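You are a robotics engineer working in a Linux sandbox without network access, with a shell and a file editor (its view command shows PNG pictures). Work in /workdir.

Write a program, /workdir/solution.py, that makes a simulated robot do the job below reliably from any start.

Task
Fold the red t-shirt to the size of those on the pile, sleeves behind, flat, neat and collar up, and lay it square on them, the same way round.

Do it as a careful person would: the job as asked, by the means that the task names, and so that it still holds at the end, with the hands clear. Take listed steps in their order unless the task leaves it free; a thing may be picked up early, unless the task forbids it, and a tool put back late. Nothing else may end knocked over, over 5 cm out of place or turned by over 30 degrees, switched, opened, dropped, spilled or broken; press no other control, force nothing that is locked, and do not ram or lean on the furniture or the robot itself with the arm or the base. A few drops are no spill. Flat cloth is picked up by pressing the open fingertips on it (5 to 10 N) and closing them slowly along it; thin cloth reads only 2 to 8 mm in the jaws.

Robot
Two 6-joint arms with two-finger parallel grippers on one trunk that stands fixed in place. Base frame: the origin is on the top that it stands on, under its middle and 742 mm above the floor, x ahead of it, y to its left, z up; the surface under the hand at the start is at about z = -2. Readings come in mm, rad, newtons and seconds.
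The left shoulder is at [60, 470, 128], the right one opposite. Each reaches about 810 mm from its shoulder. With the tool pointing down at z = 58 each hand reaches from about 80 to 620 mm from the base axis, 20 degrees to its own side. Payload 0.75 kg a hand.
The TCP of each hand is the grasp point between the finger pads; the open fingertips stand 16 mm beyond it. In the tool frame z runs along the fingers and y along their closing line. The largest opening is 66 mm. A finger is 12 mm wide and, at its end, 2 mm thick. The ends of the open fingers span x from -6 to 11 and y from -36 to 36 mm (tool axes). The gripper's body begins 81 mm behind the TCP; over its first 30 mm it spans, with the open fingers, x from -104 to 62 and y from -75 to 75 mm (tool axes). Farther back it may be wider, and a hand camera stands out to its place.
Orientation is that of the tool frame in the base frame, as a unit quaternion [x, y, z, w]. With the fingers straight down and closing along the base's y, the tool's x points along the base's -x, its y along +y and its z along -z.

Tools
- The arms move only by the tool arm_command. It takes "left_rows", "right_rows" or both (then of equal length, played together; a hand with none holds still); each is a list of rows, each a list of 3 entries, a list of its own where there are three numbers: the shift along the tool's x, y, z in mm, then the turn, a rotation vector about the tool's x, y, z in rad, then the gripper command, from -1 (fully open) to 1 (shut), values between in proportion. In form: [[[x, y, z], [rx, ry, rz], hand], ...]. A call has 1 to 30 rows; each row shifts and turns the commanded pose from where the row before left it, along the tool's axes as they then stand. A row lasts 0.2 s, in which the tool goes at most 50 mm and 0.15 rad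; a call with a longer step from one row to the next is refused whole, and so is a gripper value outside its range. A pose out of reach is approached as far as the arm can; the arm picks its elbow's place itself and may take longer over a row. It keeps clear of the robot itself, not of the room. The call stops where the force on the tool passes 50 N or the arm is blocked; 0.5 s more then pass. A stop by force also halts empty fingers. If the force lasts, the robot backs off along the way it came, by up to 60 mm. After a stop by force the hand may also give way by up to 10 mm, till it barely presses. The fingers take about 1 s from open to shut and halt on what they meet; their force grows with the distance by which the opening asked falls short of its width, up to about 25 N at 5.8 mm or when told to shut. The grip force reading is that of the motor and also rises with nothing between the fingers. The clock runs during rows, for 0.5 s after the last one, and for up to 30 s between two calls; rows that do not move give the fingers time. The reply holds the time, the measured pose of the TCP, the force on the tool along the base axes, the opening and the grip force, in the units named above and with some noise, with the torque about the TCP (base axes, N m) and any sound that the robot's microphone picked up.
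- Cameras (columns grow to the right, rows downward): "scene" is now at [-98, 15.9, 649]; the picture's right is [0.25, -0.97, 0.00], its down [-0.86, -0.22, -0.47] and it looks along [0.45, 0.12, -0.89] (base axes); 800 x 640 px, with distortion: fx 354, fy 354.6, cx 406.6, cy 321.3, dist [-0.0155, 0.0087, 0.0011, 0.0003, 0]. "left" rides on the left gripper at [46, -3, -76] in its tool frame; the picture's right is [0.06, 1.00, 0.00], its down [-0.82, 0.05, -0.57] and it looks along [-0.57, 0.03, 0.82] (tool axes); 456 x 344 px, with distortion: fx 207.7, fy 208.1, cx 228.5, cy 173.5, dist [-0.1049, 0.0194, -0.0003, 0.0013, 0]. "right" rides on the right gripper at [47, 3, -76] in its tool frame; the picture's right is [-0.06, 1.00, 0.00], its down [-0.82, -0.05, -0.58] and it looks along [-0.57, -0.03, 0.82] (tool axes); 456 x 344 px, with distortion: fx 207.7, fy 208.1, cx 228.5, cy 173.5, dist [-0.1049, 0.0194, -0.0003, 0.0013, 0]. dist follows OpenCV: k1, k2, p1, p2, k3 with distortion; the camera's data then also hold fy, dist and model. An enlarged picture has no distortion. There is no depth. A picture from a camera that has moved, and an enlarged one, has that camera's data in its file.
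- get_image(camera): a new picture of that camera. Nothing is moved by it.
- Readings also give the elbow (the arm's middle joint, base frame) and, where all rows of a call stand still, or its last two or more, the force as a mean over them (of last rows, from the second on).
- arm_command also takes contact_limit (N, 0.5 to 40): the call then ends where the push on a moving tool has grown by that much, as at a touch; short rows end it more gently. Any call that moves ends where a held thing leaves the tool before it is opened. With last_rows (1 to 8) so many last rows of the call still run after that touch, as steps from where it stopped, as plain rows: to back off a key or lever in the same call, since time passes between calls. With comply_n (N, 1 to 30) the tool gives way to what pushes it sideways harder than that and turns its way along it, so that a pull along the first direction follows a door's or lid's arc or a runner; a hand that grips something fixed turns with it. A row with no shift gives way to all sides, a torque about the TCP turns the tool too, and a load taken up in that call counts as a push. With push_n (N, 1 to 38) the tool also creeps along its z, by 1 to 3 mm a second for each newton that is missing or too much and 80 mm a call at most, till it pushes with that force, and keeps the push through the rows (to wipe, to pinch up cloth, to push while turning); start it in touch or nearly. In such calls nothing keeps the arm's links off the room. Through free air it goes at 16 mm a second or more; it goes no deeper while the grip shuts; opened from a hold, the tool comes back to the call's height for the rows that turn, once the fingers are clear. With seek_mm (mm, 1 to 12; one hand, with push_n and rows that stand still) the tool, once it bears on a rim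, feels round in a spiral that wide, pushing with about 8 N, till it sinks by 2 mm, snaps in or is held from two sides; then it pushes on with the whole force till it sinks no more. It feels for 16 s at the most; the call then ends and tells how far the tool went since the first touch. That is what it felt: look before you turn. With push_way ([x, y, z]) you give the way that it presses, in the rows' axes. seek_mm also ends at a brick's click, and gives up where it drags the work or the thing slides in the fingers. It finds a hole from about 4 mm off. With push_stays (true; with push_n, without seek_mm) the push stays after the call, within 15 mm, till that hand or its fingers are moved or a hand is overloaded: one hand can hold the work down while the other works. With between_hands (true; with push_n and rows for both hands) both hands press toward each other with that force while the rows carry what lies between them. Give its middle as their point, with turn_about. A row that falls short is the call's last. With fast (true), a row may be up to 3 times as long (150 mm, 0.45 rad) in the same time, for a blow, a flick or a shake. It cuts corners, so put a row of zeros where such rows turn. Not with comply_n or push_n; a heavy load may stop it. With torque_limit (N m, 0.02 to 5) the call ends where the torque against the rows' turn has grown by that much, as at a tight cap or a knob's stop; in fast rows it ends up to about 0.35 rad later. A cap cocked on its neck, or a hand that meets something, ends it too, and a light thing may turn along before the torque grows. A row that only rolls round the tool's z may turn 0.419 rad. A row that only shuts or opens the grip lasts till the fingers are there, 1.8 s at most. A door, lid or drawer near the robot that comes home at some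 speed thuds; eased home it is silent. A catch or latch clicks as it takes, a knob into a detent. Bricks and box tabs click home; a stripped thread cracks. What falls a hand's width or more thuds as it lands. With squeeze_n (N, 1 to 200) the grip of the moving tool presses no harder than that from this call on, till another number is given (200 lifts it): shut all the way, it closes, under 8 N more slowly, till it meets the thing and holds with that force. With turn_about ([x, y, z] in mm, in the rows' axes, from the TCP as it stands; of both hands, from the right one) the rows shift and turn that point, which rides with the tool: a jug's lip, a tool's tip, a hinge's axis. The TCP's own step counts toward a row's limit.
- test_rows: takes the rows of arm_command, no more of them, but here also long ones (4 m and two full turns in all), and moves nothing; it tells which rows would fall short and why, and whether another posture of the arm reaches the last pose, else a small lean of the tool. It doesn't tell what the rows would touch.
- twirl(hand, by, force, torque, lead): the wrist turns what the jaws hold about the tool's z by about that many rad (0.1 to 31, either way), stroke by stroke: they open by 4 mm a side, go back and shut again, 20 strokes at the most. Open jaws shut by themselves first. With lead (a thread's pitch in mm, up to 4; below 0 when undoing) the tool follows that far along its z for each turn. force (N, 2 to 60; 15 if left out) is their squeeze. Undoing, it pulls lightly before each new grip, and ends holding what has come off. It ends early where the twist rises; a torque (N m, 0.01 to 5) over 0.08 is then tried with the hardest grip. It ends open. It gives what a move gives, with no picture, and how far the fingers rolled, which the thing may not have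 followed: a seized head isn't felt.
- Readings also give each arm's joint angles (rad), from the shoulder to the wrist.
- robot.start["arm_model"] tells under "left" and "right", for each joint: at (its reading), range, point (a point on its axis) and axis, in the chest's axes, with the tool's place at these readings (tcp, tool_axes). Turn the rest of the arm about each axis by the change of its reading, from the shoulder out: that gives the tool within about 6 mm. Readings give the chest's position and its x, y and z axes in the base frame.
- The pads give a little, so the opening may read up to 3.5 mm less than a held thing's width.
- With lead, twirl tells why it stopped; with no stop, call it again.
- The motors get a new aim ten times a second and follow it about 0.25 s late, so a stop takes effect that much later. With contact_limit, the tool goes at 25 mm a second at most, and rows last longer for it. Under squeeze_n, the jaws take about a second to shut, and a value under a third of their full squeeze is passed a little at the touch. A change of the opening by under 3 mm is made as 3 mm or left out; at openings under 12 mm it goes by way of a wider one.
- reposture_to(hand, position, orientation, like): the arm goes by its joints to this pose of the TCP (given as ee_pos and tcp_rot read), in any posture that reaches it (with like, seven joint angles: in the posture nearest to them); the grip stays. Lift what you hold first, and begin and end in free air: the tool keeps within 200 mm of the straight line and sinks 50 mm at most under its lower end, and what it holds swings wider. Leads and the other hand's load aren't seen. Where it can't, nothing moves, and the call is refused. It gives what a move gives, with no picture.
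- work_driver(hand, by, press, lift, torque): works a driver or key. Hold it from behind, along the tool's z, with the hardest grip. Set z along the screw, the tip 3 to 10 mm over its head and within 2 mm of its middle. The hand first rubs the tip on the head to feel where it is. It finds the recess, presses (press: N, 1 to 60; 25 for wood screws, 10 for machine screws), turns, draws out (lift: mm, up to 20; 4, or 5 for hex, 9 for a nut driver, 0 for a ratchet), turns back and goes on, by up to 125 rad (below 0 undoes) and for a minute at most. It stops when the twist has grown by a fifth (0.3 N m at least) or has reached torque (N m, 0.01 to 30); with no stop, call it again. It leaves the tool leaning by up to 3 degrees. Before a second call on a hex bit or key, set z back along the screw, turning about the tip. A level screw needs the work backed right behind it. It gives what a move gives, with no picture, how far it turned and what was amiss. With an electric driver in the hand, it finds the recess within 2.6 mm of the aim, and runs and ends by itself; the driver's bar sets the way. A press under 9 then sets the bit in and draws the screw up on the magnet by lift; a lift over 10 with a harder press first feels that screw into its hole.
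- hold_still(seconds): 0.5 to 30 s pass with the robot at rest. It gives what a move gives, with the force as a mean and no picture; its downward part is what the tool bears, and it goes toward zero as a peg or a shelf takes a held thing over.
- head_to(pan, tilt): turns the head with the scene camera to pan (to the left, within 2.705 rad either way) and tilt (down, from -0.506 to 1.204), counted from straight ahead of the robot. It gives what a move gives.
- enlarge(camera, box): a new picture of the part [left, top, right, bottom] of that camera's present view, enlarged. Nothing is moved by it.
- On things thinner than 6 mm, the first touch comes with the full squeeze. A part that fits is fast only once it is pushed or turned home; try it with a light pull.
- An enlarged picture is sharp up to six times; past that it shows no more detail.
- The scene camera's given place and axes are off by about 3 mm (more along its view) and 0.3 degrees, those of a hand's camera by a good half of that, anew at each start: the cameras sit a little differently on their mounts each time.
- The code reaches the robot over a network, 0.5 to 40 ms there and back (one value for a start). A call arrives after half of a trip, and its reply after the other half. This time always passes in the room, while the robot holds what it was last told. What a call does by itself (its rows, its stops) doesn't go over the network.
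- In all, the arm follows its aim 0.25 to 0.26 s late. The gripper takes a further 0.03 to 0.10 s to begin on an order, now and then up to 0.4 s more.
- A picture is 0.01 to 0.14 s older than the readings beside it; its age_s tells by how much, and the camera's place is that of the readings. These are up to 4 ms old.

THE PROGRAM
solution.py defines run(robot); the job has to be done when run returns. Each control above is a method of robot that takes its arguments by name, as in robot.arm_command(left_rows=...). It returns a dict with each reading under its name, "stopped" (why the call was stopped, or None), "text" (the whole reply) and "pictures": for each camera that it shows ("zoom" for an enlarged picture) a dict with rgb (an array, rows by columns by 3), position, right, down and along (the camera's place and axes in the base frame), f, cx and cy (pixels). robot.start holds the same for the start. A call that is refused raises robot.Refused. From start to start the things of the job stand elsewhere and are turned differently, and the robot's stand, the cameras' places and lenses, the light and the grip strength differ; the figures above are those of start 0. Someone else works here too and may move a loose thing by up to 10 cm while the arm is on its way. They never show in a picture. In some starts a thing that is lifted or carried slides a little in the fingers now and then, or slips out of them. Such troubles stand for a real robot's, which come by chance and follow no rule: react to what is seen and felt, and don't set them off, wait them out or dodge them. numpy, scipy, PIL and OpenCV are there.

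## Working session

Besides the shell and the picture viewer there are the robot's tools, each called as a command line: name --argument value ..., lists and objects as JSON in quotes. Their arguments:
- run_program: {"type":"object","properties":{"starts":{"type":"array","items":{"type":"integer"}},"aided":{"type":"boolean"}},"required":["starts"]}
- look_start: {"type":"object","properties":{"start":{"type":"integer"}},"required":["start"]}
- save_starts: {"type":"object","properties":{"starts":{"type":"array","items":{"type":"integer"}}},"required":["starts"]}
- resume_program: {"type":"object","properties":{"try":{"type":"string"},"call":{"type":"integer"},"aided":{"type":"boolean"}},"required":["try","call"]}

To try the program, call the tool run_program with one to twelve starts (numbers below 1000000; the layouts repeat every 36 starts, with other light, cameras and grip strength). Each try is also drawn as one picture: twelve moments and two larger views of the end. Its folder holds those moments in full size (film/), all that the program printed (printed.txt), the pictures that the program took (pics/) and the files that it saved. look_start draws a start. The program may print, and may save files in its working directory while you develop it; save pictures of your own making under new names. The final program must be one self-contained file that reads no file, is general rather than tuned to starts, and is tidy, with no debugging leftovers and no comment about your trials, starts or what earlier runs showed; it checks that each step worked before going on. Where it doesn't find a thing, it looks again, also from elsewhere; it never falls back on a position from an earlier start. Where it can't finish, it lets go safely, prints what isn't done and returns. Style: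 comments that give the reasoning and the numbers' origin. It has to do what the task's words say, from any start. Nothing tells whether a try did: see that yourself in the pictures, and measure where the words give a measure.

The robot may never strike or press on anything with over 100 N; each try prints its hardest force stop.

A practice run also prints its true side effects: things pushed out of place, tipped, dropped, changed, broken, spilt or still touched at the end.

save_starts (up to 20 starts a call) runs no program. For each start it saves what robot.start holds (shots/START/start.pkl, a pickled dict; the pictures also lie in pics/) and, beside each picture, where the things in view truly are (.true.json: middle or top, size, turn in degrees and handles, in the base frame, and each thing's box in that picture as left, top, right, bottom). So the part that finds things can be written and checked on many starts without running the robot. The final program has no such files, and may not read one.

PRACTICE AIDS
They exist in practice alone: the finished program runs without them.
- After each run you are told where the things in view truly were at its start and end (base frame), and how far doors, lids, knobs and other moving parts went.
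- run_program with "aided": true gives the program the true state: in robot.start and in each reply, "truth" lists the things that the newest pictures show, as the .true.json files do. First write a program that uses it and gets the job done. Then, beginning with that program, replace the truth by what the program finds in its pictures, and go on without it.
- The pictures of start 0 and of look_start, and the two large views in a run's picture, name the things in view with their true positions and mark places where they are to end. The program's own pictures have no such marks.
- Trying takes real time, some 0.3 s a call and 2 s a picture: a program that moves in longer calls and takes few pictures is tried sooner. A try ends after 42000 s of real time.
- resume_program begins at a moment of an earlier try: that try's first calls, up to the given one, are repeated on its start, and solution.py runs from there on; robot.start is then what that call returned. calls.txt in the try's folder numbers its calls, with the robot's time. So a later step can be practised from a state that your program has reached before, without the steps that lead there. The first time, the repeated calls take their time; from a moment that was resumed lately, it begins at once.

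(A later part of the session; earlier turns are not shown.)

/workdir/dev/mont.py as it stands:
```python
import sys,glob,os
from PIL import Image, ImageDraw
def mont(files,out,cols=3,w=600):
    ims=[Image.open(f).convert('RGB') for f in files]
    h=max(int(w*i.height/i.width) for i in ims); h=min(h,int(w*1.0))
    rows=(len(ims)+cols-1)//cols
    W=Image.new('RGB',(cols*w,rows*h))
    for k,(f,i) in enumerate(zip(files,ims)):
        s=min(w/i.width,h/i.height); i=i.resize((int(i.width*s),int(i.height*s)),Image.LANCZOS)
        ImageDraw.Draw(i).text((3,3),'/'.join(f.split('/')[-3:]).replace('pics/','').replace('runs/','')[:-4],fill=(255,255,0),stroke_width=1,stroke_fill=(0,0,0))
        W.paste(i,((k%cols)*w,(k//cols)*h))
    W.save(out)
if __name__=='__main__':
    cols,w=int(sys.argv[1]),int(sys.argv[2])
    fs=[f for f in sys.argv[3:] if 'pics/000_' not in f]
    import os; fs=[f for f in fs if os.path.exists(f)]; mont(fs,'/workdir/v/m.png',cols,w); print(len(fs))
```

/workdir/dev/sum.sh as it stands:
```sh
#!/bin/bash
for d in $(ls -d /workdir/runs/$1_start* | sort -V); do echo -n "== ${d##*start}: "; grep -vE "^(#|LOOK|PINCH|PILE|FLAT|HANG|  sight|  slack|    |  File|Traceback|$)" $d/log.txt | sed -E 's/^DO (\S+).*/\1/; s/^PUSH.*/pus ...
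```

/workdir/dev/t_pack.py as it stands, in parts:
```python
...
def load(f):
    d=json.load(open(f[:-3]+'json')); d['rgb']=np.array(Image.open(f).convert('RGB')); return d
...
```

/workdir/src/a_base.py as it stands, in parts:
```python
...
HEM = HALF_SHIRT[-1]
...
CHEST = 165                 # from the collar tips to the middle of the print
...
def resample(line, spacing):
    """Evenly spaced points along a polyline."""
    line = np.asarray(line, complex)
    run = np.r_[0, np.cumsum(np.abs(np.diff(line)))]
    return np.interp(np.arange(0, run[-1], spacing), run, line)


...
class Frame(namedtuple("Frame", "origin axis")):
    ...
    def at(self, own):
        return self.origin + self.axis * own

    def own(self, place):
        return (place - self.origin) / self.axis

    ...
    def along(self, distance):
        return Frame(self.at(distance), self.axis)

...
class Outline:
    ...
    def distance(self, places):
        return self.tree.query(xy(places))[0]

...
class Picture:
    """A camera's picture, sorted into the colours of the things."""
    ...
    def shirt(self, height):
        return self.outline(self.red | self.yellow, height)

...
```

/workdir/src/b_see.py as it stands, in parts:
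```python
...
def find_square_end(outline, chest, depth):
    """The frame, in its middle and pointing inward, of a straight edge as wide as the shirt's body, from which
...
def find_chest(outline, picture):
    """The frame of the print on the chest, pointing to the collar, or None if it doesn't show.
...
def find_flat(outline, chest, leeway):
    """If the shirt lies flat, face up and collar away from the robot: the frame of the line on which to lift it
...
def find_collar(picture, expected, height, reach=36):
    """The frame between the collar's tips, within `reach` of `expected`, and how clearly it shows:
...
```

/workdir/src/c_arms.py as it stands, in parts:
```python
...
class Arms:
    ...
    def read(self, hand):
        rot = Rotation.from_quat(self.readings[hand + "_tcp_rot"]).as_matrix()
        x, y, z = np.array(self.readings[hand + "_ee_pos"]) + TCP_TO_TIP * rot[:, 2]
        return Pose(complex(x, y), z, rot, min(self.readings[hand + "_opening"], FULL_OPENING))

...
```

run_program --starts '[1,2,5,6,7,9,10,11,15,16,24,28]' --aided true

```text
start 1: the program ran to its end; ended at 249 s after 187 calls; force stops 0; side effects: yd pile was pushed out of place; yd pile was pushed out of place; picture: runs/044_start1/film.png
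truly, at the start (base frame, mm): red t-shirt middle [306.0, 163.0, 20.0], its own corners (two of the hem, then the upper outer ends) [[304.0, 181.0, -5.0], [267.0, 126.0, -5.0], [244.0, 90.0, -1.0], [343.0, 254.0, -5.0]], the middle of its top edge [203.0, 112.0, -5.0], 24% lying open; folded green t-shirt middle [168.0, -260.0, 24.0]; folded blue t-shirt middle [176.0, -256.0, 4.0]
truly, at the end (base frame, mm): red t-shirt middle [269.0, -240.0, 44.0], its own corners (two of the hem, then the upper outer ends) [[378.0, -229.0, 35.0], [317.0, -213.0, 33.0], [285.0, -203.0, 30.0], [328.0, -245.0, 51.0]], the middle of its top edge [386.0, -300.0, 34.0], 30% lying open; blue washing tub middle [537.0, 610.0, 29.0], turned -9.0 degrees; folded green t-shirt middle [277.0, -235.0, 22.0]; folded blue t-shirt middle [284.0, -232.0, 3.0]

start 2: the program ran to its end; ended at 239 s after 190 calls; force stops 0; side effects: yd pile was pushed out of place; yd pile was pushed out of place; picture: runs/044_start2/film.png
truly, at the start (base frame, mm): red t-shirt middle [217.0, 54.0, 24.0], its own corners (two of the hem, then the upper outer ends) [[228.0, 69.0, 0.0], [164.0, 54.0, 0.0], [123.0, 44.0, 4.0], [307.0, 94.0, 0.0]], the middle of its top edge [107.0, 88.0, 0.0], 23% lying open; blue washing tub middle [531.0, 521.0, 34.0], turned -17.0 degrees; folded green t-shirt middle [182.0, -225.0, 28.0]; folded blue t-shirt middle [190.0, -222.0, 9.0]
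truly, at the end (base frame, mm): red t-shirt middle [245.0, -235.0, 50.0], its own corners (two of the hem, then the upper outer ends) [[331.0, -251.0, 40.0], [310.0, -254.0, 44.0], [323.0, -231.0, 40.0], [244.0, -259.0, 51.0]], the middle of its top edge [342.0, -305.0, 43.0], 31% lying open; blue washing tub middle [531.0, 521.0, 34.0], turned -17.0 degrees; folded green t-shirt middle [253.0, -239.0, 27.0]; folded blue t-shirt middle [261.0, -237.0, 8.0]

start 5: the program ran to its end; ended at 163 s after 117 calls; force stops 0; side effects: yd pile was pushed out of place; yd pile was pushed out of place; picture: runs/044_start5/film.png
truly, at the start (base frame, mm): red t-shirt middle [417.0, 3.0, 22.0], its own corners (two of the hem, then the upper outer ends) [[430.0, 17.0, -2.0], [364.0, 11.0, -2.0], [322.0, 7.0, 2.0], [512.0, 31.0, -3.0]], the middle of its top edge [313.0, 53.0, -2.0], 24% lying open; folded green t-shirt middle [446.0, -407.0, 26.0]; folded blue t-shirt middle [454.0, -406.0, 6.0]
truly, at the end (base frame, mm): red t-shirt middle [272.0, 144.0, 5.0], its own corners (two of the hem, then the upper outer ends) [[446.0, 184.0, 3.0], [214.0, 15.0, -2.0], [126.0, 10.0, -2.0], [397.0, 209.0, 1.0]], the middle of its top edge [347.0, 42.0, -2.0], 51% lying open; folded green t-shirt middle [282.0, -236.0, 26.0]; folded blue t-shirt middle [289.0, -234.0, 6.0]

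start 6: the program ran to its end; ended at 223 s after 166 calls; force stops 0; side effects: yd pile was pushed out of place; yd pile was pushed out of place; picture: runs/044_start6/film.png
truly, at the start (base frame, mm): red t-shirt middle [276.0, 62.0, 22.0], its own corners (two of the hem, then the upper outer ends) [[279.0, 81.0, -2.0], [229.0, 37.0, -2.0], [198.0, 8.0, 2.0], [336.0, 141.0, -3.0]], the middle of its top edge [163.0, 40.0, -2.0], 24% lying open; folded green t-shirt middle [182.0, -222.0, 26.0]; folded blue t-shirt middle [184.0, -214.0, 6.0]; blue washing tub middle [595.0, 509.0, 32.0], turned -12.0 degrees
truly, at the end (base frame, mm): red t-shirt middle [260.0, -230.0, 46.0], its own corners (two of the hem, then the upper outer ends) [[373.0, -229.0, 38.0], [340.0, -291.0, 38.0], [305.0, -203.0, 35.0], [305.0, -231.0, 49.0]], the middle of its top edge [355.0, -288.0, 45.0], 29% lying open; folded green t-shirt middle [276.0, -227.0, 24.0]; folded blue t-shirt middle [283.0, -224.0, 6.0]; blue washing tub middle [595.0, 509.0, 32.0], turned -12.0 degrees

start 7: the program ran to its end; ended at 156 s after 119 calls; force stops 0; side effects: yd pile was pushed out of place; picture: runs/044_start7/film.png
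truly, at the start (base frame, mm): red t-shirt middle [239.0, 70.0, 16.0], its own corners (two of the hem, then the upper outer ends) [[241.0, 89.0, -8.0], [193.0, 43.0, -8.0], [163.0, 13.0, -4.0], [295.0, 152.0, -9.0]], the middle of its top edge [127.0, 43.0, -8.0], 24% lying open; folded green t-shirt middle [302.0, -283.0, 20.0]; folded blue t-shirt middle [302.0, -274.0, 0.0]; blue washing tub middle [461.0, 469.0, 26.0], turned -6.0 degrees
truly, at the end (base frame, mm): red t-shirt middle [281.0, 141.0, -2.0], its own corners (two of the hem, then the upper outer ends) [[451.0, 186.0, -8.0], [210.0, -8.0, -3.0], [183.0, 23.0, -6.0], [405.0, 234.0, -8.0]], the middle of its top edge [368.0, 56.0, -8.0], 51% lying open; blue washing tub middle [461.0, 469.0, 26.0], turned -6.0 degrees; folded green t-shirt middle [265.0, -244.0, 20.0]; folded blue t-shirt middle [272.0, -241.0, 0.0]

start 9: the program ran to its end; ended at 164 s after 119 calls; force stops 0; side effects: yd pile was pushed out of place; yd pile was pushed out of place; picture: runs/044_start9/film.png
truly, at the start (base frame, mm): red t-shirt middle [322.0, 54.0, 20.0], its own corners (two of the hem, then the upper outer ends) [[330.0, 71.0, -5.0], [270.0, 42.0, -5.0], [232.0, 24.0, -1.0], [402.0, 113.0, -5.0]], the middle of its top edge [208.0, 64.0, -5.0], 24% lying open; folded green t-shirt middle [385.0, -195.0, 24.0]; folded blue t-shirt middle [388.0, -187.0, 4.0]; blue washing tub middle [521.0, 553.0, 29.0], turned -10.0 degrees
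truly, at the end (base frame, mm): red t-shirt middle [280.0, 150.0, 1.0], its own corners (two of the hem, then the upper outer ends) [[448.0, 201.0, -4.0], [223.0, 8.0, -5.0], [176.0, 22.0, -3.0], [399.0, 248.0, -5.0]], the middle of its top edge [370.0, 60.0, -4.0], 53% lying open; blue washing tub middle [521.0, 553.0, 29.0], turned -10.0 degrees; folded green t-shirt middle [284.0, -231.0, 24.0]; folded blue t-shirt middle [291.0, -229.0, 4.0]

start 10: the program ran to its end; ended at 196 s after 148 calls; force stops 0; side effects: yd pile was pushed out of place; yd pile was pushed out of place; picture: runs/044_start10/film.png
truly, at the start (base frame, mm): red t-shirt middle [269.0, 110.0, 22.0], its own corners (two of the hem, then the upper outer ends) [[275.0, 128.0, -2.0], [219.0, 92.0, -2.0], [184.0, 68.0, 2.0], [340.0, 180.0, -2.0]], the middle of its top edge [155.0, 104.0, -2.0], 24% lying open; folded green t-shirt middle [361.0, -219.0, 26.0]; folded blue t-shirt middle [365.0, -211.0, 7.0]; blue washing tub middle [504.0, 533.0, 32.0], turned -10.0 degrees
truly, at the end (base frame, mm): red t-shirt middle [391.0, 110.0, 1.0], its own corners (two of the hem, then the upper outer ends) [[158.0, 263.0, -1.0], [175.0, -51.0, 12.0], [491.0, -83.0, 2.0], [492.0, 349.0, 3.0]], the middle of its top edge [586.0, 112.0, 0.0], 97% lying open; folded green t-shirt middle [288.0, -229.0, 26.0]; folded blue t-shirt middle [295.0, -226.0, 6.0]; blue washing tub middle [504.0, 533.0, 32.0], turned -10.0 degrees

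start 11: the program ran to its end; ended at 159 s after 127 calls; force stops 0; side effects: yd pile was pushed out of place; yd pile was pushed out of place; picture: runs/044_start11/film.png
truly, at the start (base frame, mm): red t-shirt middle [290.0, 65.0, 18.0], its own corners (two of the hem, then the upper outer ends) [[294.0, 84.0, -7.0], [242.0, 42.0, -6.0], [209.0, 16.0, -2.0], [354.0, 141.0, -7.0]], the middle of its top edge [176.0, 49.0, -6.0], 24% lying open; folded green t-shirt middle [203.0, -258.0, 22.0]; folded blue t-shirt middle [211.0, -254.0, 2.0]; blue washing tub middle [517.0, 478.0, 27.0], turned -10.0 degrees
truly, at the end (base frame, mm): red t-shirt middle [360.0, 92.0, -3.0], its own corners (two of the hem, then the upper outer ends) [[159.0, 276.0, 2.0], [119.0, -32.0, 3.0], [446.0, -150.0, -7.0], [487.0, 266.0, -7.0]], the middle of its top edge [557.0, 64.0, -6.0], 96% lying open; folded green t-shirt middle [293.0, -238.0, 22.0]; folded blue t-shirt middle [300.0, -235.0, 2.0]; blue washing tub middle [517.0, 478.0, 27.0], turned -10.0 degrees

start 15: the program ran to its end; ended at 195 s after 157 calls; force stops 0; side effects: yd pile was pushed out of place; yd pile was pushed out of place; picture: runs/044_start15/film.png
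truly, at the start (base frame, mm): red t-shirt middle [221.0, 42.0, 25.0], its own corners (two of the hem, then the upper outer ends) [[234.0, 56.0, 0.0], [168.0, 45.0, 1.0], [126.0, 37.0, 5.0], [314.0, 77.0, 0.0]], the middle of its top edge [114.0, 82.0, 1.0], 24% lying open; blue washing tub middle [458.0, 554.0, 34.0], turned -8.0 degrees; folded green t-shirt middle [213.0, -263.0, 29.0]; folded blue t-shirt middle [219.0, -258.0, 9.0]
truly, at the end (base frame, mm): red t-shirt middle [400.0, 117.0, 3.0], its own corners (two of the hem, then the upper outer ends) [[183.0, 281.0, 10.0], [180.0, -29.0, 4.0], [481.0, -82.0, 0.0], [503.0, 333.0, 11.0]], the middle of its top edge [591.0, 105.0, 1.0], 94% lying open; blue washing tub middle [458.0, 554.0, 34.0], turned -8.0 degrees; folded green t-shirt middle [269.0, -227.0, 29.0]; folded blue t-shirt middle [276.0, -224.0, 9.0]

start 16: the program ran to its end; ended at 173 s after 129 calls; force stops 0; side effects: none; picture: runs/044_start16/film.png
truly, at the start (base frame, mm): red t-shirt middle [125.0, 138.0, 16.0], its own corners (two of the hem, then the upper outer ends) [[137.0, 153.0, -8.0], [72.0, 139.0, -8.0], [31.0, 129.0, -4.0], [216.0, 178.0, -8.0]], the middle of its top edge [16.0, 174.0, -8.0], 24% lying open; blue washing tub middle [411.0, 602.0, 26.0], turned -5.0 degrees; folded green t-shirt middle [272.0, -209.0, 20.0]; folded blue t-shirt middle [272.0, -201.0, 1.0]
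truly, at the end (base frame, mm): red t-shirt middle [418.0, 98.0, -3.0], its own corners (two of the hem, then the upper outer ends) [[214.0, 232.0, -7.0], [249.0, -78.0, -2.0], [490.0, -125.0, 1.0], [512.0, 343.0, 0.0]], the middle of its top edge [402.0, 114.0, -3.0], 69% lying open; folded green t-shirt middle [265.0, -248.0, 20.0]; blue washing tub middle [411.0, 602.0, 26.0], turned -5.0 degrees; folded blue t-shirt middle [271.0, -240.0, 0.0]

start 24: the program ran to its end; ended at 149 s after 115 calls; force stops 0; side effects: yd pile was pushed out of place; yd pile was pushed out of place; picture: runs/044_start24/film.png
truly, at the start (base frame, mm): red t-shirt middle [449.0, 64.0, 24.0], its own corners (two of the hem, then the upper outer ends) [[455.0, 82.0, 0.0], [399.0, 45.0, 0.0], [365.0, 21.0, 4.0], [519.0, 134.0, 0.0]], the middle of its top edge [335.0, 57.0, 0.0], 24% lying open; folded green t-shirt middle [392.0, -374.0, 29.0]; folded blue t-shirt middle [400.0, -372.0, 9.0]
truly, at the end (base frame, mm): red t-shirt middle [287.0, 136.0, 5.0], its own corners (two of the hem, then the upper outer ends) [[463.0, 196.0, 9.0], [253.0, -35.0, 2.0], [168.0, 12.0, 0.0], [428.0, 258.0, 0.0]], the middle of its top edge [364.0, 45.0, 1.0], 51% lying open; folded green t-shirt middle [276.0, -241.0, 29.0]; folded blue t-shirt middle [284.0, -238.0, 9.0]

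start 28: the program ran to its end; ended at 164 s after 126 calls; force stops 0; side effects: yd pile was pushed out of place; yd pile was pushed out of place; picture: runs/044_start28/film.png
truly, at the start (base frame, mm): red t-shirt middle [273.0, 72.0, 18.0], its own corners (two of the hem, then the upper outer ends) [[285.0, 87.0, -7.0], [219.0, 74.0, -6.0], [178.0, 65.0, -2.0], [365.0, 109.0, -7.0]], the middle of its top edge [165.0, 110.0, -6.0], 24% lying open; folded green t-shirt middle [384.0, -338.0, 22.0]; folded blue t-shirt middle [390.0, -332.0, 2.0]
truly, at the end (base frame, mm): red t-shirt middle [421.0, 111.0, 0.0], its own corners (two of the hem, then the upper outer ends) [[227.0, 274.0, -6.0], [230.0, -22.0, -5.0], [496.0, -93.0, 17.0], [477.0, 329.0, -7.0]], the middle of its top edge [476.0, 85.0, -6.0], 72% lying open; folded green t-shirt middle [282.0, -222.0, 22.0]; folded blue t-shirt middle [290.0, -220.0, 2.0]; blue washing tub middle [519.0, 518.0, 27.0], turned -10.0 degrees
```

```bash
cd /workdir; bash dev/sum.sh 044 90; python3 dev/mont.py 6 260 runs/044_start*/p??.png
```

```text
== 1: push push corners corners hem halve H-1 [B] AIM (12,-5) pile (279,-234) [C] AIM (14,-6) pile (279,-234) [D] AIM (16,-4) pile (279,-234) [A] AIM (25,-3) pile (279,-234) [rel] pat [pat] TimeoutError 
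== 2: push push corners drag corners hem halve H0 [C] AIM (12,-5) pile (251,-238) [D] AIM (3,-13) pile (251,-238) [A] AIM (17,-13) pile (251,-238) [B] AIM (12,-13) pile (251,-238) [rel] pat [pat] TimeoutError 
== 5: push push corners hem halve HNone A1! the hem did not come to lie at the shoulders. take_off TimeoutError 
== 6: push push corners hem halve H7 [C] AIM (12,-5) pile (279,-232) [D] AIM (-0,-5) pile (279,-232) [A] AIM (2,-6) pile (279,-232) [B] AIM (3,-5) pile (279,-232) [rel] pat [pat] TimeoutError 
== 7: push push corners corners hem halve HNone A1! the hem did not come to lie at the shoulders. take_off TimeoutError 
== 9: push push corners corners hem halve HNone A1! the hem did not come to lie at the shoulders. take_off TimeoutError 
== 10: push push corners corners hem halve HNone A1! the hem did not come to lie at the shoulders. take_off corners halve TimeoutError 
== 11: push push corners halve HNone A1! the hem did not come to lie at the shoulders. take_off corners hem halve TimeoutError 
== 15: push push corners Trying again: stopped in row 5 (right hand): the force on the tool changed by as much as w corners drag corners hem halve HNone A1! the hem did not come to lie at the shoulders. take_off corners halve TimeoutError 
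== 16: push push corners drag corners corners corners corners hem TimeoutError 
== 24: push corners corners hem halve HNone A1! the hem did not come to lie at the shoulders. take_off TimeoutError 
== 28: push push corners hem halve HNone A1! the hem did not come to lie at the shoulders. take_off corners hem TimeoutError 
18
```

View /workdir/v/m.png

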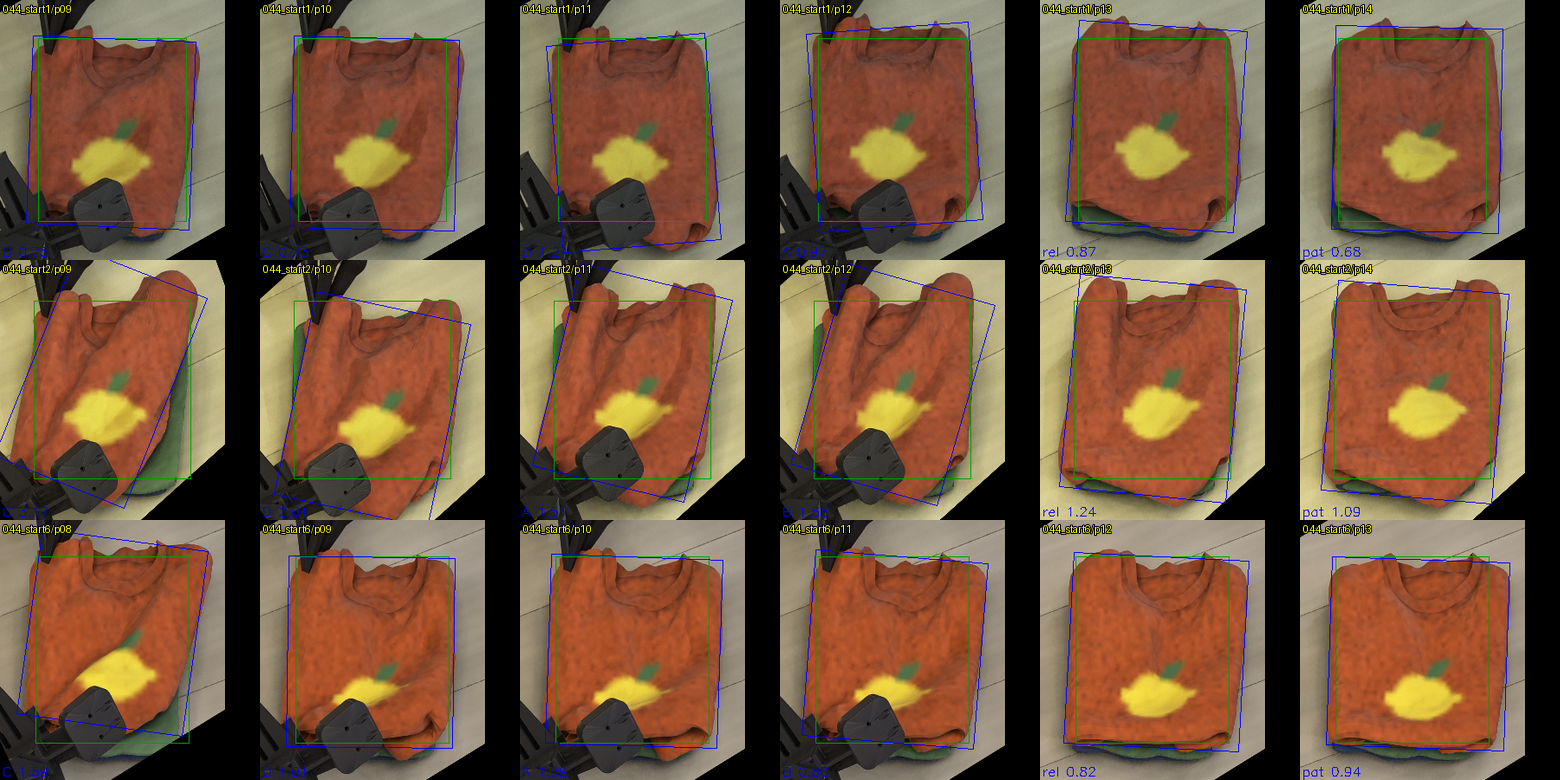

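```bash
cd /workdir && for d in $(ls -d runs/044_start* | sort -V); do echo "== ${d##*start}"; awk '/^DO halve/{f=1} f&&/^(FLAT|HALF|  sight)/{print} /^HALF/{exit}' $d/log.txt | cut -c1-170; done; F=""; for d in $(ls -d runs/044_start* | sort -V); do n=$(awk '/^DO halve/{f=1} f&&/^LOOK/{print $2} /^HALF/{exit}' $d/log.txt); for k in $n; do F="$F $d/$k.png"; done; done; python3 dev/mont.py 8 220 $F
```

```text
== 1
FLAT True 1.01 len 433 free 258 (259,-0) ['(-217,159)-1', '(-220,-146)8', '(80,-210)-4', '(92,231)-2', '(196,4)4']
  sight left h16 (-0,1) z 2 rot [ 0 -1  4] agree 1.00
  sight right h17 (-6,2) z -2 rot [0 1 0] agree 1.00
  sight left h18 (-4,-0) z 1 rot [-1  0  4] agree 0.98
  sight right h19 (-7,3) z 1 rot [ 1  3 -1] agree 0.98
  sight left h20 (-5,1) z 1 rot [0 1 5] agree 0.98
HALF (-13,4) -0 (60,4) ['(191,142)3', '(165,-156)-5', '(109,-221)-3', '(108,179)-5', '(214,1)0'] collar (229,8) hem-sh -1
== 2
FLAT True 1.00 len 444 free 256 (262,-2) ['(-212,151)9', '(-214,-134)20', '(85,-160)0', '(97,223)0', '(201,-6)3']
  sight left h14 (6,-10) z 0 rot [1 3 8] agree 0.90
  sight right h15 (3,-13) z -1 rot [ 2 -1 -1] agree 1.00
  sight left h16 (4,-12) z -4 rot [-1  3  9] agree 0.92
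  sight right h17 (2,-11) z -4 rot [ 3 -1  0] agree 0.99
  sight left h18 (3,-11) z -4 rot [0 3 9] agree 0.92
  sight right h19 (0,-12) z -3 rot [ 3  0 -1] agree 0.97
HALF (-23,7) -2 (59,1) ['(200,151)0', '(196,-160)2', '(114,-165)6', '(98,186)0', '(215,-3)5'] collar (230,7) hem-sh 0
== 5
FLAT True 1.00 len 451 free 258 (266,4) ['(-218,144)2', '(-222,-134)5', '(72,-180)-2', '(87,178)-2', '(203,-15)-2']
  sight left h15 (-6,-1) z 2 rot [ 1 -2 -4] agree 1.00
  sight right h16 (-3,-11) z -0 rot [ 3 -2 -7] agree 0.99
  sight left h17 (-9,-3) z -2 rot [-1 -1 -3] agree 0.98
  sight right h18 (-3,-12) z -3 rot [ 2 -2 -6] agree 0.98
  sight left h19 (-10,-1) z -3 rot [ 1 -1 -3] agree 0.98
HALF (-28,7) -3 (67,5) ['(186,150)3', '(160,-136)-2', '(106,-205)-2', '(135,130)1', '(227,-18)-2'] collar (236,-5) hem-sh None
== 6
FLAT True 1.00 len 445 free 258 (264,-2) ['(-213,156)1', '(-223,-135)10', '(59,-166)-3', '(116,227)3', '(199,-13)6']
  sight left h12 (5,7) z -1 rot [-2  2  8] agree 1.00
  sight right h13 (0,-3) z -5 rot [1 4 8] agree 1.00
  sight left h14 (3,2) z -0 rot [-5  3  9] agree 0.99
  sight right h15 (-2,5) z 2 rot [7 6 9] agree 1.00
  sight left h16 (3,4) z -1 rot [-4  3  9] agree 1.00
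  sight right h17 (0,3) z 2 rot [5 6 8] agree 1.00
HALF (-11,-3) 1 (54,8) ['(198,157)-1', '(186,-133)-2', '(95,-178)-3', '(108,228)-2', '(201,-4)10'] collar (223,4) hem-sh 7
== 7
FLAT True 1.00 len 443 free 260 (266,4) ['(-224,151)3', '(-215,-150)3', '(85,-171)-8', '(96,166)-8', '(204,-5)-8']
  sight left h15 (3,1) z 3 rot [ 0 -1  3] agree 1.00
  sight right h16 (-6,3) z 1 rot [ 0 -2  3] agree 1.00
  sight left h17 (2,-2) z 5 rot [-2  1  3] agree 1.00
  sight right h18 (-12,2) z 4 rot [0 3 3] agree 0.95
  sight left h19 (1,-1) z 4 rot [-1  1  3] agree 1.00
  sight right h20 (-11,0) z 4 rot [-2  2  3] agree 0.96
HALF (-25,3) 1 (67,3) ['(195,147)-8', '(162,-161)-3', '(121,-158)-6', '(128,148)-8', '(228,-4)-8'] collar (238,3) hem-sh None
== 9
FLAT True 1.00 len 447 free 260 (267,5) ['(-216,129)-1', '(-208,-136)6', '(94,-143)-5', '(98,165)-5', '(208,-6)-4']
  sight left h15 (-0,-0) z 2 rot [ 1 -1  1] agree 1.00
  sight right h16 (-1,-5) z -1 rot [1 1 4] agree 1.00
  sight left h17 (-4,1) z 0 rot [2 1 1] agree 0.98
  sight right h18 (-2,-1) z 1 rot [4 2 4] agree 0.97
  sight left h19 (-3,3) z 0 rot [3 0 1] agree 0.98
HALF (-32,8) -1 (70,8) ['(185,155)-4', '(170,-141)-5', '(128,-165)-3', '(117,152)-5', '(233,2)-4'] collar (243,8) hem-sh None
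== 10
FLAT True 1.01 len 445 free 252 (264,2) ['(-210,162)5', '(-222,-145)10', '(102,-174)-2', '(100,221)-2', '(202,-7)0']
  sight left h18 (-12,-3) z 4 rot [ 3 -4  4] agree 1.00
  sight right h19 (-0,8) z -1 rot [-1  3 -4] agree 0.97
  sight left h20 (-14,3) z -4 rot [ 7 -6  5] agree 0.98
  sight right h21 (-3,12) z -2 rot [ 2  4 -4] agree 0.96
  sight left h22 (-15,4) z -4 rot [ 8 -6  5] agree 0.98
HALF (-17,2) 1 (67,1) ['(182,163)-2', '(194,-149)-2', '(122,-181)-2', '(127,162)0', '(228,-21)-1'] collar (236,-13) hem-sh None
== 11
FLAT True 1.00 len 433 free 230 (255,-3) ['(-204,148)-6', '(-216,-146)3', '(21,-151)16', '(8,181)8', '(152,-30)13']
  sight left h07 (1,-4) z 1 rot [-1  0  4] agree 0.93
  sight right h08 (6,-1) z -3 rot [ 1  3 -2] agree 1.00
  sight left h09 (5,-5) z 2 rot [-1 -1  3] agree 0.93
  sight right h10 (11,-4) z 5 rot [ 1  3 -1] agree 0.99
  sight left h11 (6,-4) z 2 rot [-1 -2  3] agree 0.95
  sight right h12 (11,-7) z 5 rot [-1  4 -1] agree 0.99
HALF (-28,2) 1 (62,-7) ['(180,156)-4', '(194,-151)3', '(37,-162)30', '(127,180)-7', '(221,-21)-6'] collar (227,-15) hem-sh None
== 15
FLAT True 1.02 len 444 free 258 (266,-2) ['(-220,145)9', '(-216,-149)7', '(96,-152)0', '(76,178)0', '(198,-7)1']
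  sight left h15 (-13,-13) z -1 rot [ 3 -1 -1] agree 1.00
  sight right h16 (-6,-8) z -0 rot [ 2 -1  5] agree 1.00
  sight left h17 (-17,-9) z -7 rot [5 0 0] agree 0.98
  sight right h18 (-10,-7) z -6 rot [ 3 -2  5] agree 0.97
  sight left h19 (-19,-8) z -7 rot [6 1 0] agree 0.97
  sight right h20 (-10,-9) z -6 rot [ 1 -1  5] agree 0.97
HALF (-27,10) -2 (75,-4) ['(192,136)4', '(164,-165)8', '(140,-156)11', '(113,179)0', '(232,-9)1'] collar (248,-4) hem-sh None
== 16
== 24
FLAT True 1.01 len 432 free 260 (261,2) ['(-202,161)2', '(-196,-148)5', '(92,-152)0', '(87,190)0', '(209,3)1']
  sight left h18 (-3,2) z -2 rot [ 0  1 -2] agree 1.00
  sight right h19 (10,8) z -4 rot [ 0  4 -3] agree 0.99
  sight left h20 (-5,5) z -6 rot [ 2  1 -1] agree 0.98
  sight right h21 (8,7) z -2 rot [-1  7 -3] agree 0.98
  sight left h22 (-6,7) z -6 rot [ 3  2 -1] agree 0.99
HALF (-16,-6) 1 (62,2) ['(188,170)9', '(201,-142)2', '(108,-168)0', '(120,190)0', '(224,-7)1'] collar (221,-18) hem-sh None
== 28
FLAT True 1.00 len 443 free 252 (262,3) ['(-219,143)-1', '(-218,-138)4', '(85,-138)-7', '(95,170)-7', '(208,1)-6']
  sight left h11 (2,11) z 2 rot [ 0 -1  2] agree 1.00
  sight right h12 (-3,6) z 2 rot [-1 -1 -4] agree 1.00
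  sight left h13 (-1,8) z 3 rot [-2  1  2] agree 1.00
  sight right h14 (-9,7) z 3 rot [ 0  3 -5] agree 0.94
  sight left h15 (-1,8) z 3 rot [-2  2  2] agree 0.99
HALF (-17,-1) -2 (72,5) ['(182,162)-6', '(172,-145)-6', '(125,-165)-7', '(114,163)-4', '(232,5)-6'] collar (241,5) hem-sh None
22
```

View /workdir/v/m.png

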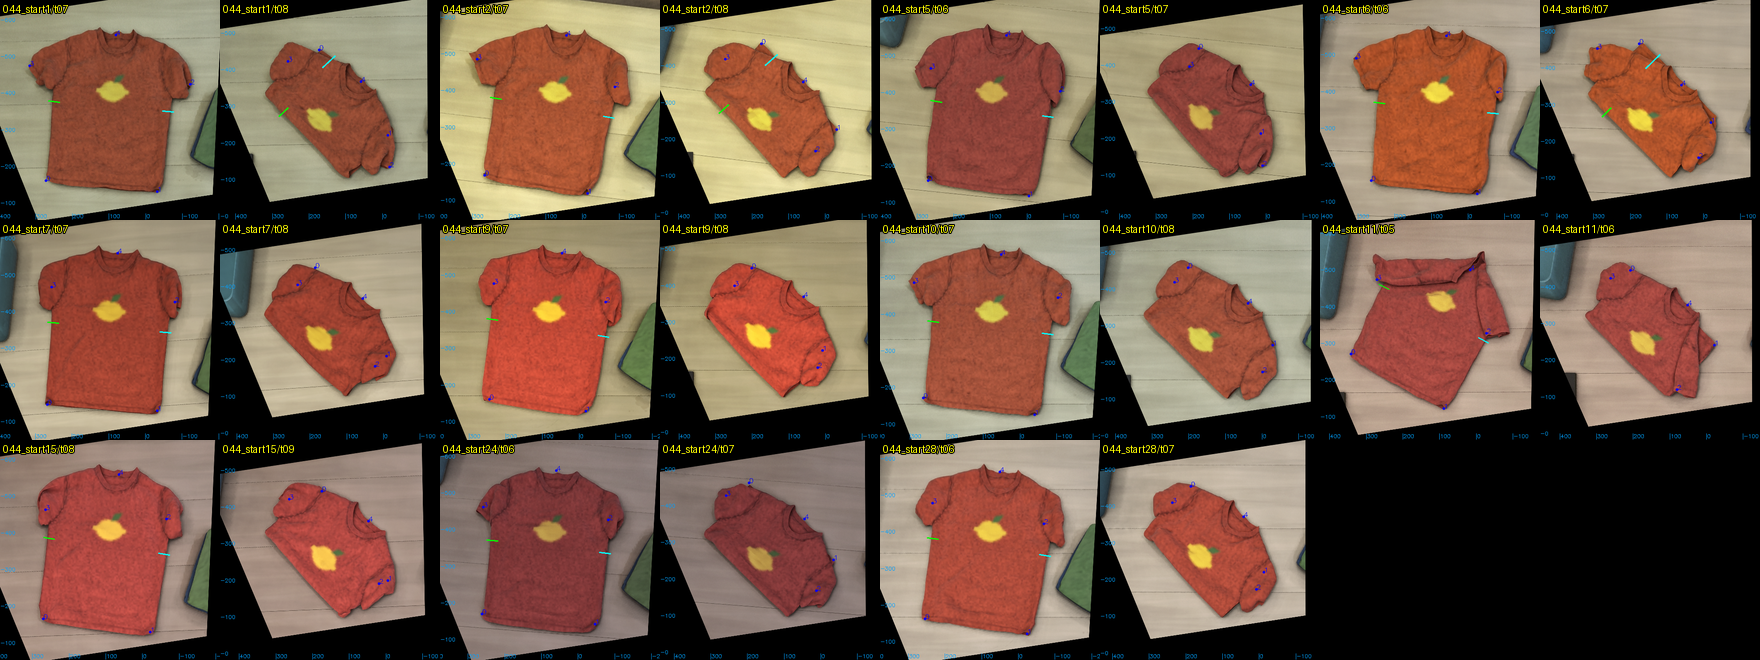

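```bash
cd /workdir && grep -B8 -A2 "Trying again" runs/044_start15/log.txt | cut -c1-330; grep -E "^(DO|PINCH|FLAT|  slack)" runs/044_start16/log.txt | cut -c1-110; python3 dev/mont.py 6 260 $(ls runs/044_start16/t??.png | tail -n +3) runs/044_start15/t0[3-6].png
```

```text
DO lay_by_corners call 30 [89]
PINCH left (350,96) out 25 facing -65 lean 0.00
PINCH right (88,55) out -175 facing 69 lean 0.10
#31 [95 40.5] pinch/approach n22 | l [333 130 115] F[-5  5 -1] o65.9 | r [ 89  52 106] F[ 0 -8 -2] o65.9  
  sight left h01 (-14,-10) z -2 rot [ 3 -2  0] agree 1.00
  sight right h02 (0,-14) z -2 rot [-2  3  2] agree 1.00
#34 [108 41.9] _/pinch n3 | l [336  92  16] F[-3  4  0] o38.0 | r [89 40 15] F[0 1 2] o38.0  
#35 [158 43.4] pinch/touch_down n10 | l [339  88   6] F[ 1 -2  2] o38.0 | r [90 38  6] F[-1 -4  1] o38.0 stopped in row 5 (right hand): touch ["right hand out of reach, : row 5 (row 5: the arm would meet the robot's body; short by 4.0 mm and 0.0 rad)"]
Trying again: stopped in row 5 (right hand): the force on the tool changed by as much as was asked; the commanded pose now lies on the row's line, as far along as the tool got.
#36 [193 44.7] let_go/release n4 | l [338  89  75] F[ 1  0 -3] o35.0 | r [89 36 74] F[ 1  2 -4] o35.0  
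#37 [197 48.5] let_go/park n16 | l [251 470 231] F[ 2 -1  2] o35.0 | r [ 250 -467  232] F[3 0 1] o35.0  
DO lay_by_corners call 30 [206]
DO drag call 30 [206]
PINCH left (228,118) out -10 facing -100 lean 0.00
DO lay_by_corners call 45 [501]
PINCH left (92,110) out -162 facing -72 lean 0.00
PINCH right (343,103) out -5 facing 85 lean 0.35
  slack 1 span 234
DO lay_by_corners call 66 [956]
PINCH left (523,248) out 36 facing -54 lean 0.00
PINCH right (219,-29) out -155 facing 115 lean 0.00
  slack 4 span 400
DO lay_by_corners call 86 [1367]
PINCH left (246,280) out 154 facing -116 lean 0.00
PINCH right (526,-102) out -50 facing 40 lean 0.10
  slack 6 span 459
  slack 5 span 463
DO lay_by_corners call 109 [1786]
PINCH left (524,363) out 41 facing -49 lean 0.00
PINCH right (279,-6) out -136 facing 134 lean 0.00
  slack 3 span 434
FLAT False 1.00 len 340 free 213 None ['(2,155)-7', '(9,-157)-2', '(245,-225)1', '(309,239)0', '(179,21)-3']
DO lay_by_hem call 129 [2237]
10
```

View /workdir/v/m.png

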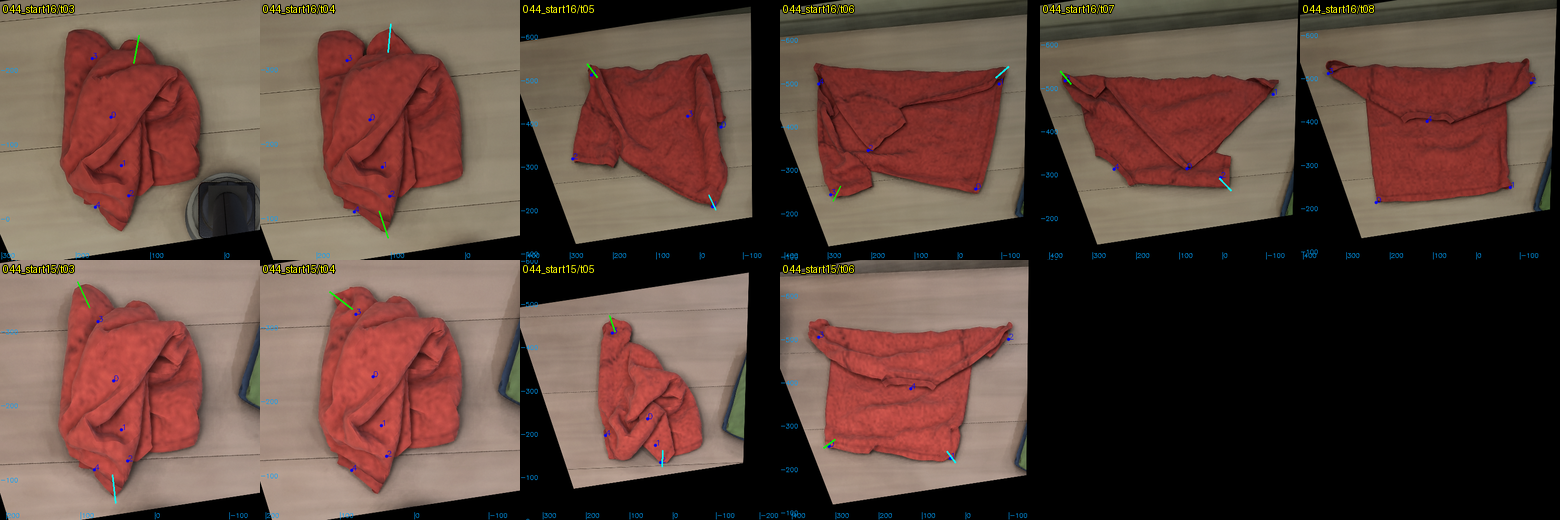

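```bash
cd /workdir && cat dev/t_hem.py | head -20; cat > dev/t_flat.py <<'E'
import glob, pickle, sys
exec(''.join(open(f).read() for f in sorted(glob.glob('src/[a-y]_*.py'))))
seen=set()
for f in sorted(glob.glob('runs/03[78]_*/t??.pkl')+glob.glob('runs/04[4-9]_*/t??.pkl')):
    raw,t,_=pickle.load(open(f,'rb')); p=Picture(raw); o=p.shirt(3)
    if o is None or o.area<110000: continue
    ch=find_chest(o,p); w=find_flat(o,ch,25)
    if not w: continue
    key=(f[:18],round(o.area/2000))
    if key in seen: continue
    seen.add(key)
    hem=find_square_end(o,ch,190); c,cl=find_collar(p,hem.along(hem.own(ch.origin)+CHEST),6)
    sh=resample([8+60j,50+140j],10); sh=-np.conj(np.r_[sh,np.conj(sh)])
    d=o.distance(hem.at(sh+HEM.real)); d2=o.distance(c.at(sh))
    n=hem.own(complex(*t['neck'][:2]))
    print(f[5:20],f'area {o.area/1000:.0f} open {t["lies_open"]} neck {n.real:.0f},{n.imag:.0f} collar {hem.own(c.origin).real:.0f},{hem.own(c.origin).imag:.0f} cl {cl:.3f} d {d.max():.0f} d2 {d2.max():.0f}')
E
python3 dev/t_flat.py
```

```text
import sys,glob,pickle,os,numpy as np
src=''.join(open(f).read() for f in sorted(glob.glob('src/[a-y]_*.py'))); exec(src)
CACHE='/tmp/hemcache.pkl'
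C=pickle.load(open(CACHE,'rb')) if os.path.exists(CACHE) else {}
for f in sorted(glob.glob('runs/0[2-9]*/t??.pkl')):
    if f in C: continue
    d=pickle.load(open(f,'rb')); raw,t=d[:2]; C[f]=None
    if not t or 'own_corners' not in t: continue
    p=Picture(raw); o=p.shirt(3)
    if o is None or o.area<55000 or t['centre'][2]>25: continue
    ch=find_chest(o,p); C[f]=(o.__dict__,ch and tuple(ch),t,int(p.yellow.sum()))
pickle.dump(C,open(CACHE,'wb'))
n=0;bad=[];miss=[];good=0
for f,v in C.items():
    if not v: continue
    pts,ch,t,y=v; o=Outline.__new__(Outline); o.__dict__=pts; ch=ch and Frame(*ch); n+=1
    T=np.array([complex(*c[:2]) for c in t['own_corners'][:2]])
    r=find_hem_corners(o,ch)
    cs=np.array([c[0] for c in o.corners()])
    opn=abs(T[0]-T[1])>270 and all(np.abs(cs-q).min()<25 for q in T)
037_start0/t04. area 145 open 0.91 neck 426,-8 collar 427,-12 cl 0.117 d 30 d2 36
037_start12/t07 area 140 open 0.91 neck 411,-27 collar 415,-31 cl 0.125 d 10 d2 34
037_start12/t13 area 147 open 0.96 neck 411,-11 collar 432,-9 cl 0.146 d 8 d2 9
037_start19/t06 area 146 open 0.92 neck 418,-7 collar 422,-12 cl 0.112 d 24 d2 33
037_start23/t06 area 138 open 0.92 neck 426,6 collar 418,-16 cl 0.099 d 15 d2 27
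037_start25/t04 area 140 open 0.92 neck 434,-11 collar 423,-15 cl 0.110 d 24 d2 29
037_start26/t06 area 139 open 0.93 neck 428,-9 collar 420,-13 cl 0.102 d 17 d2 29
037_start26/t12 area 141 open 0.94 neck 422,-2 collar 430,1 cl 0.096 d 10 d2 11
037_start29/t06 area 139 open 0.92 neck 427,-8 collar 424,-9 cl 0.117 d 12 d2 20
037_start3/t06. area 142 open 0.92 neck 418,-10 collar 421,-14 cl 0.115 d 15 d2 23
037_start31/t05 area 137 open 0.9 neck 420,7 collar 436,-2 cl 0.120 d 17 d2 11
037_start4/t05. area 142 open 0.93 neck 417,-9 collar 420,-9 cl 0.102 d 10 d2 22
037_start4/t15. area 142 open 0.94 neck 417,1 collar 417,-6 cl 0.103 d 10 d2 25
037_start5/t06. area 148 open 0.96 neck 419,-3 collar 422,-11 cl 0.110 d 20 d2 31
037_start5/t15. area 148 open 0.96 neck 418,10 collar 435,6 cl 0.102 d 17 d2 15
037_start9/t06. area 142 open 0.93 neck 419,-3 collar 419,-9 cl 0.125 d 8 d2 20
038_start0/t05. area 149 open 0.94 neck 415,-3 collar 422,-9 cl 0.117 d 20 d2 31
038_start12/t07 area 140 open 0.91 neck 405,-38 collar 409,-43 cl 0.137 d 10 d2 42
038_start12/t08 area 148 open 0.96 neck 406,-8 collar 419,-15 cl 0.112 d 13 d2 18
038_start19/t06 area 146 open 0.93 neck 421,-9 collar 423,-16 cl 0.124 d 24 d2 33
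038_start20/t06 area 145 open 0.93 neck 425,-5 collar 437,1 cl 0.110 d 14 d2 9
038_start23/t06 area 137 open 0.91 neck 429,6 collar 412,0 cl 0.094 d 17 d2 33
038_start25/t04 area 142 open 0.94 neck 436,-10 collar 426,-13 cl 0.118 d 22 d2 27
038_start25/t09 area 144 open 0.95 neck 423,2 collar 431,5 cl 0.113 d 10 d2 11
038_start26/t05 area 138 open 0.92 neck 433,-8 collar 420,-11 cl 0.109 d 18 d2 29
038_start29/t06 area 138 open 0.91 neck 421,-11 collar 421,-11 cl 0.083 d 14 d2 20
038_start3/t06. area 141 open 0.91 neck 416,-4 collar 422,-9 cl 0.133 d 21 d2 24
038_start3/t11. area 130 open 0.84 neck 348,6 collar 403,11 cl 0.090 d 68 d2 43
038_start3/t12. area 143 open 0.92 neck 414,-10 collar 434,-1 cl 0.121 d 17 d2 13
038_start31/t05 area 139 open 0.93 neck 417,2 collar 418,-15 cl 0.118 d 18 d2 24
038_start4/t05. area 143 open 0.94 neck 423,-9 collar 423,-9 cl 0.113 d 20 d2 24
038_start8/t04. area 129 open 0.83 neck 380,-20 collar 404,-8 cl 0.090 d 39 d2 30
044_start1/t06. area 144 open 0.93 neck 416,4 collar 416,-12 cl 0.107 d 15 d2 29
044_start10/t06 area 150 open 0.94 neck 424,-7 collar 413,-6 cl 0.112 d 22 d2 40
044_start10/t11 area 151 open 0.97 neck 414,-6 collar 436,-8 cl 0.120 d 12 d2 10
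044_start11/t04 area 118 open 0.78 neck 372,-30 collar 438,5 cl 0.067 d 58 d2 68
044_start11/t10 area 146 open 0.96 neck 422,-2 collar 417,-10 cl 0.118 d 15 d2 30
044_start15/t07 area 145 open 0.93 neck 420,-7 collar 443,2 cl 0.118 d 20 d2 10
044_start15/t12 area 147 open 0.94 neck 407,-14 collar 432,-8 cl 0.117 d 9 d2 5
044_start2/t06. area 145 open 0.93 neck 423,-6 collar 414,-5 cl 0.110 d 23 d2 35
044_start24/t05 area 138 open 0.91 neck 429,3 collar 420,-10 cl 0.119 d 9 d2 23
044_start28/t05 area 141 open 0.92 neck 431,1 collar 423,-13 cl 0.125 d 18 d2 26
044_start5/t05. area 143 open 0.9 neck 429,-15 collar 427,-18 cl 0.117 d 32 d2 35
044_start6/t05. area 143 open 0.91 neck 423,-13 collar 421,-22 cl 0.097 d 22 d2 37
044_start7/t06. area 141 open 0.92 neck 428,-5 collar 425,-8 cl 0.110 d 24 d2 25
044_start9/t06. area 141 open 0.91 neck 434,-6 collar 428,-9 cl 0.108 d 26 d2 27
```

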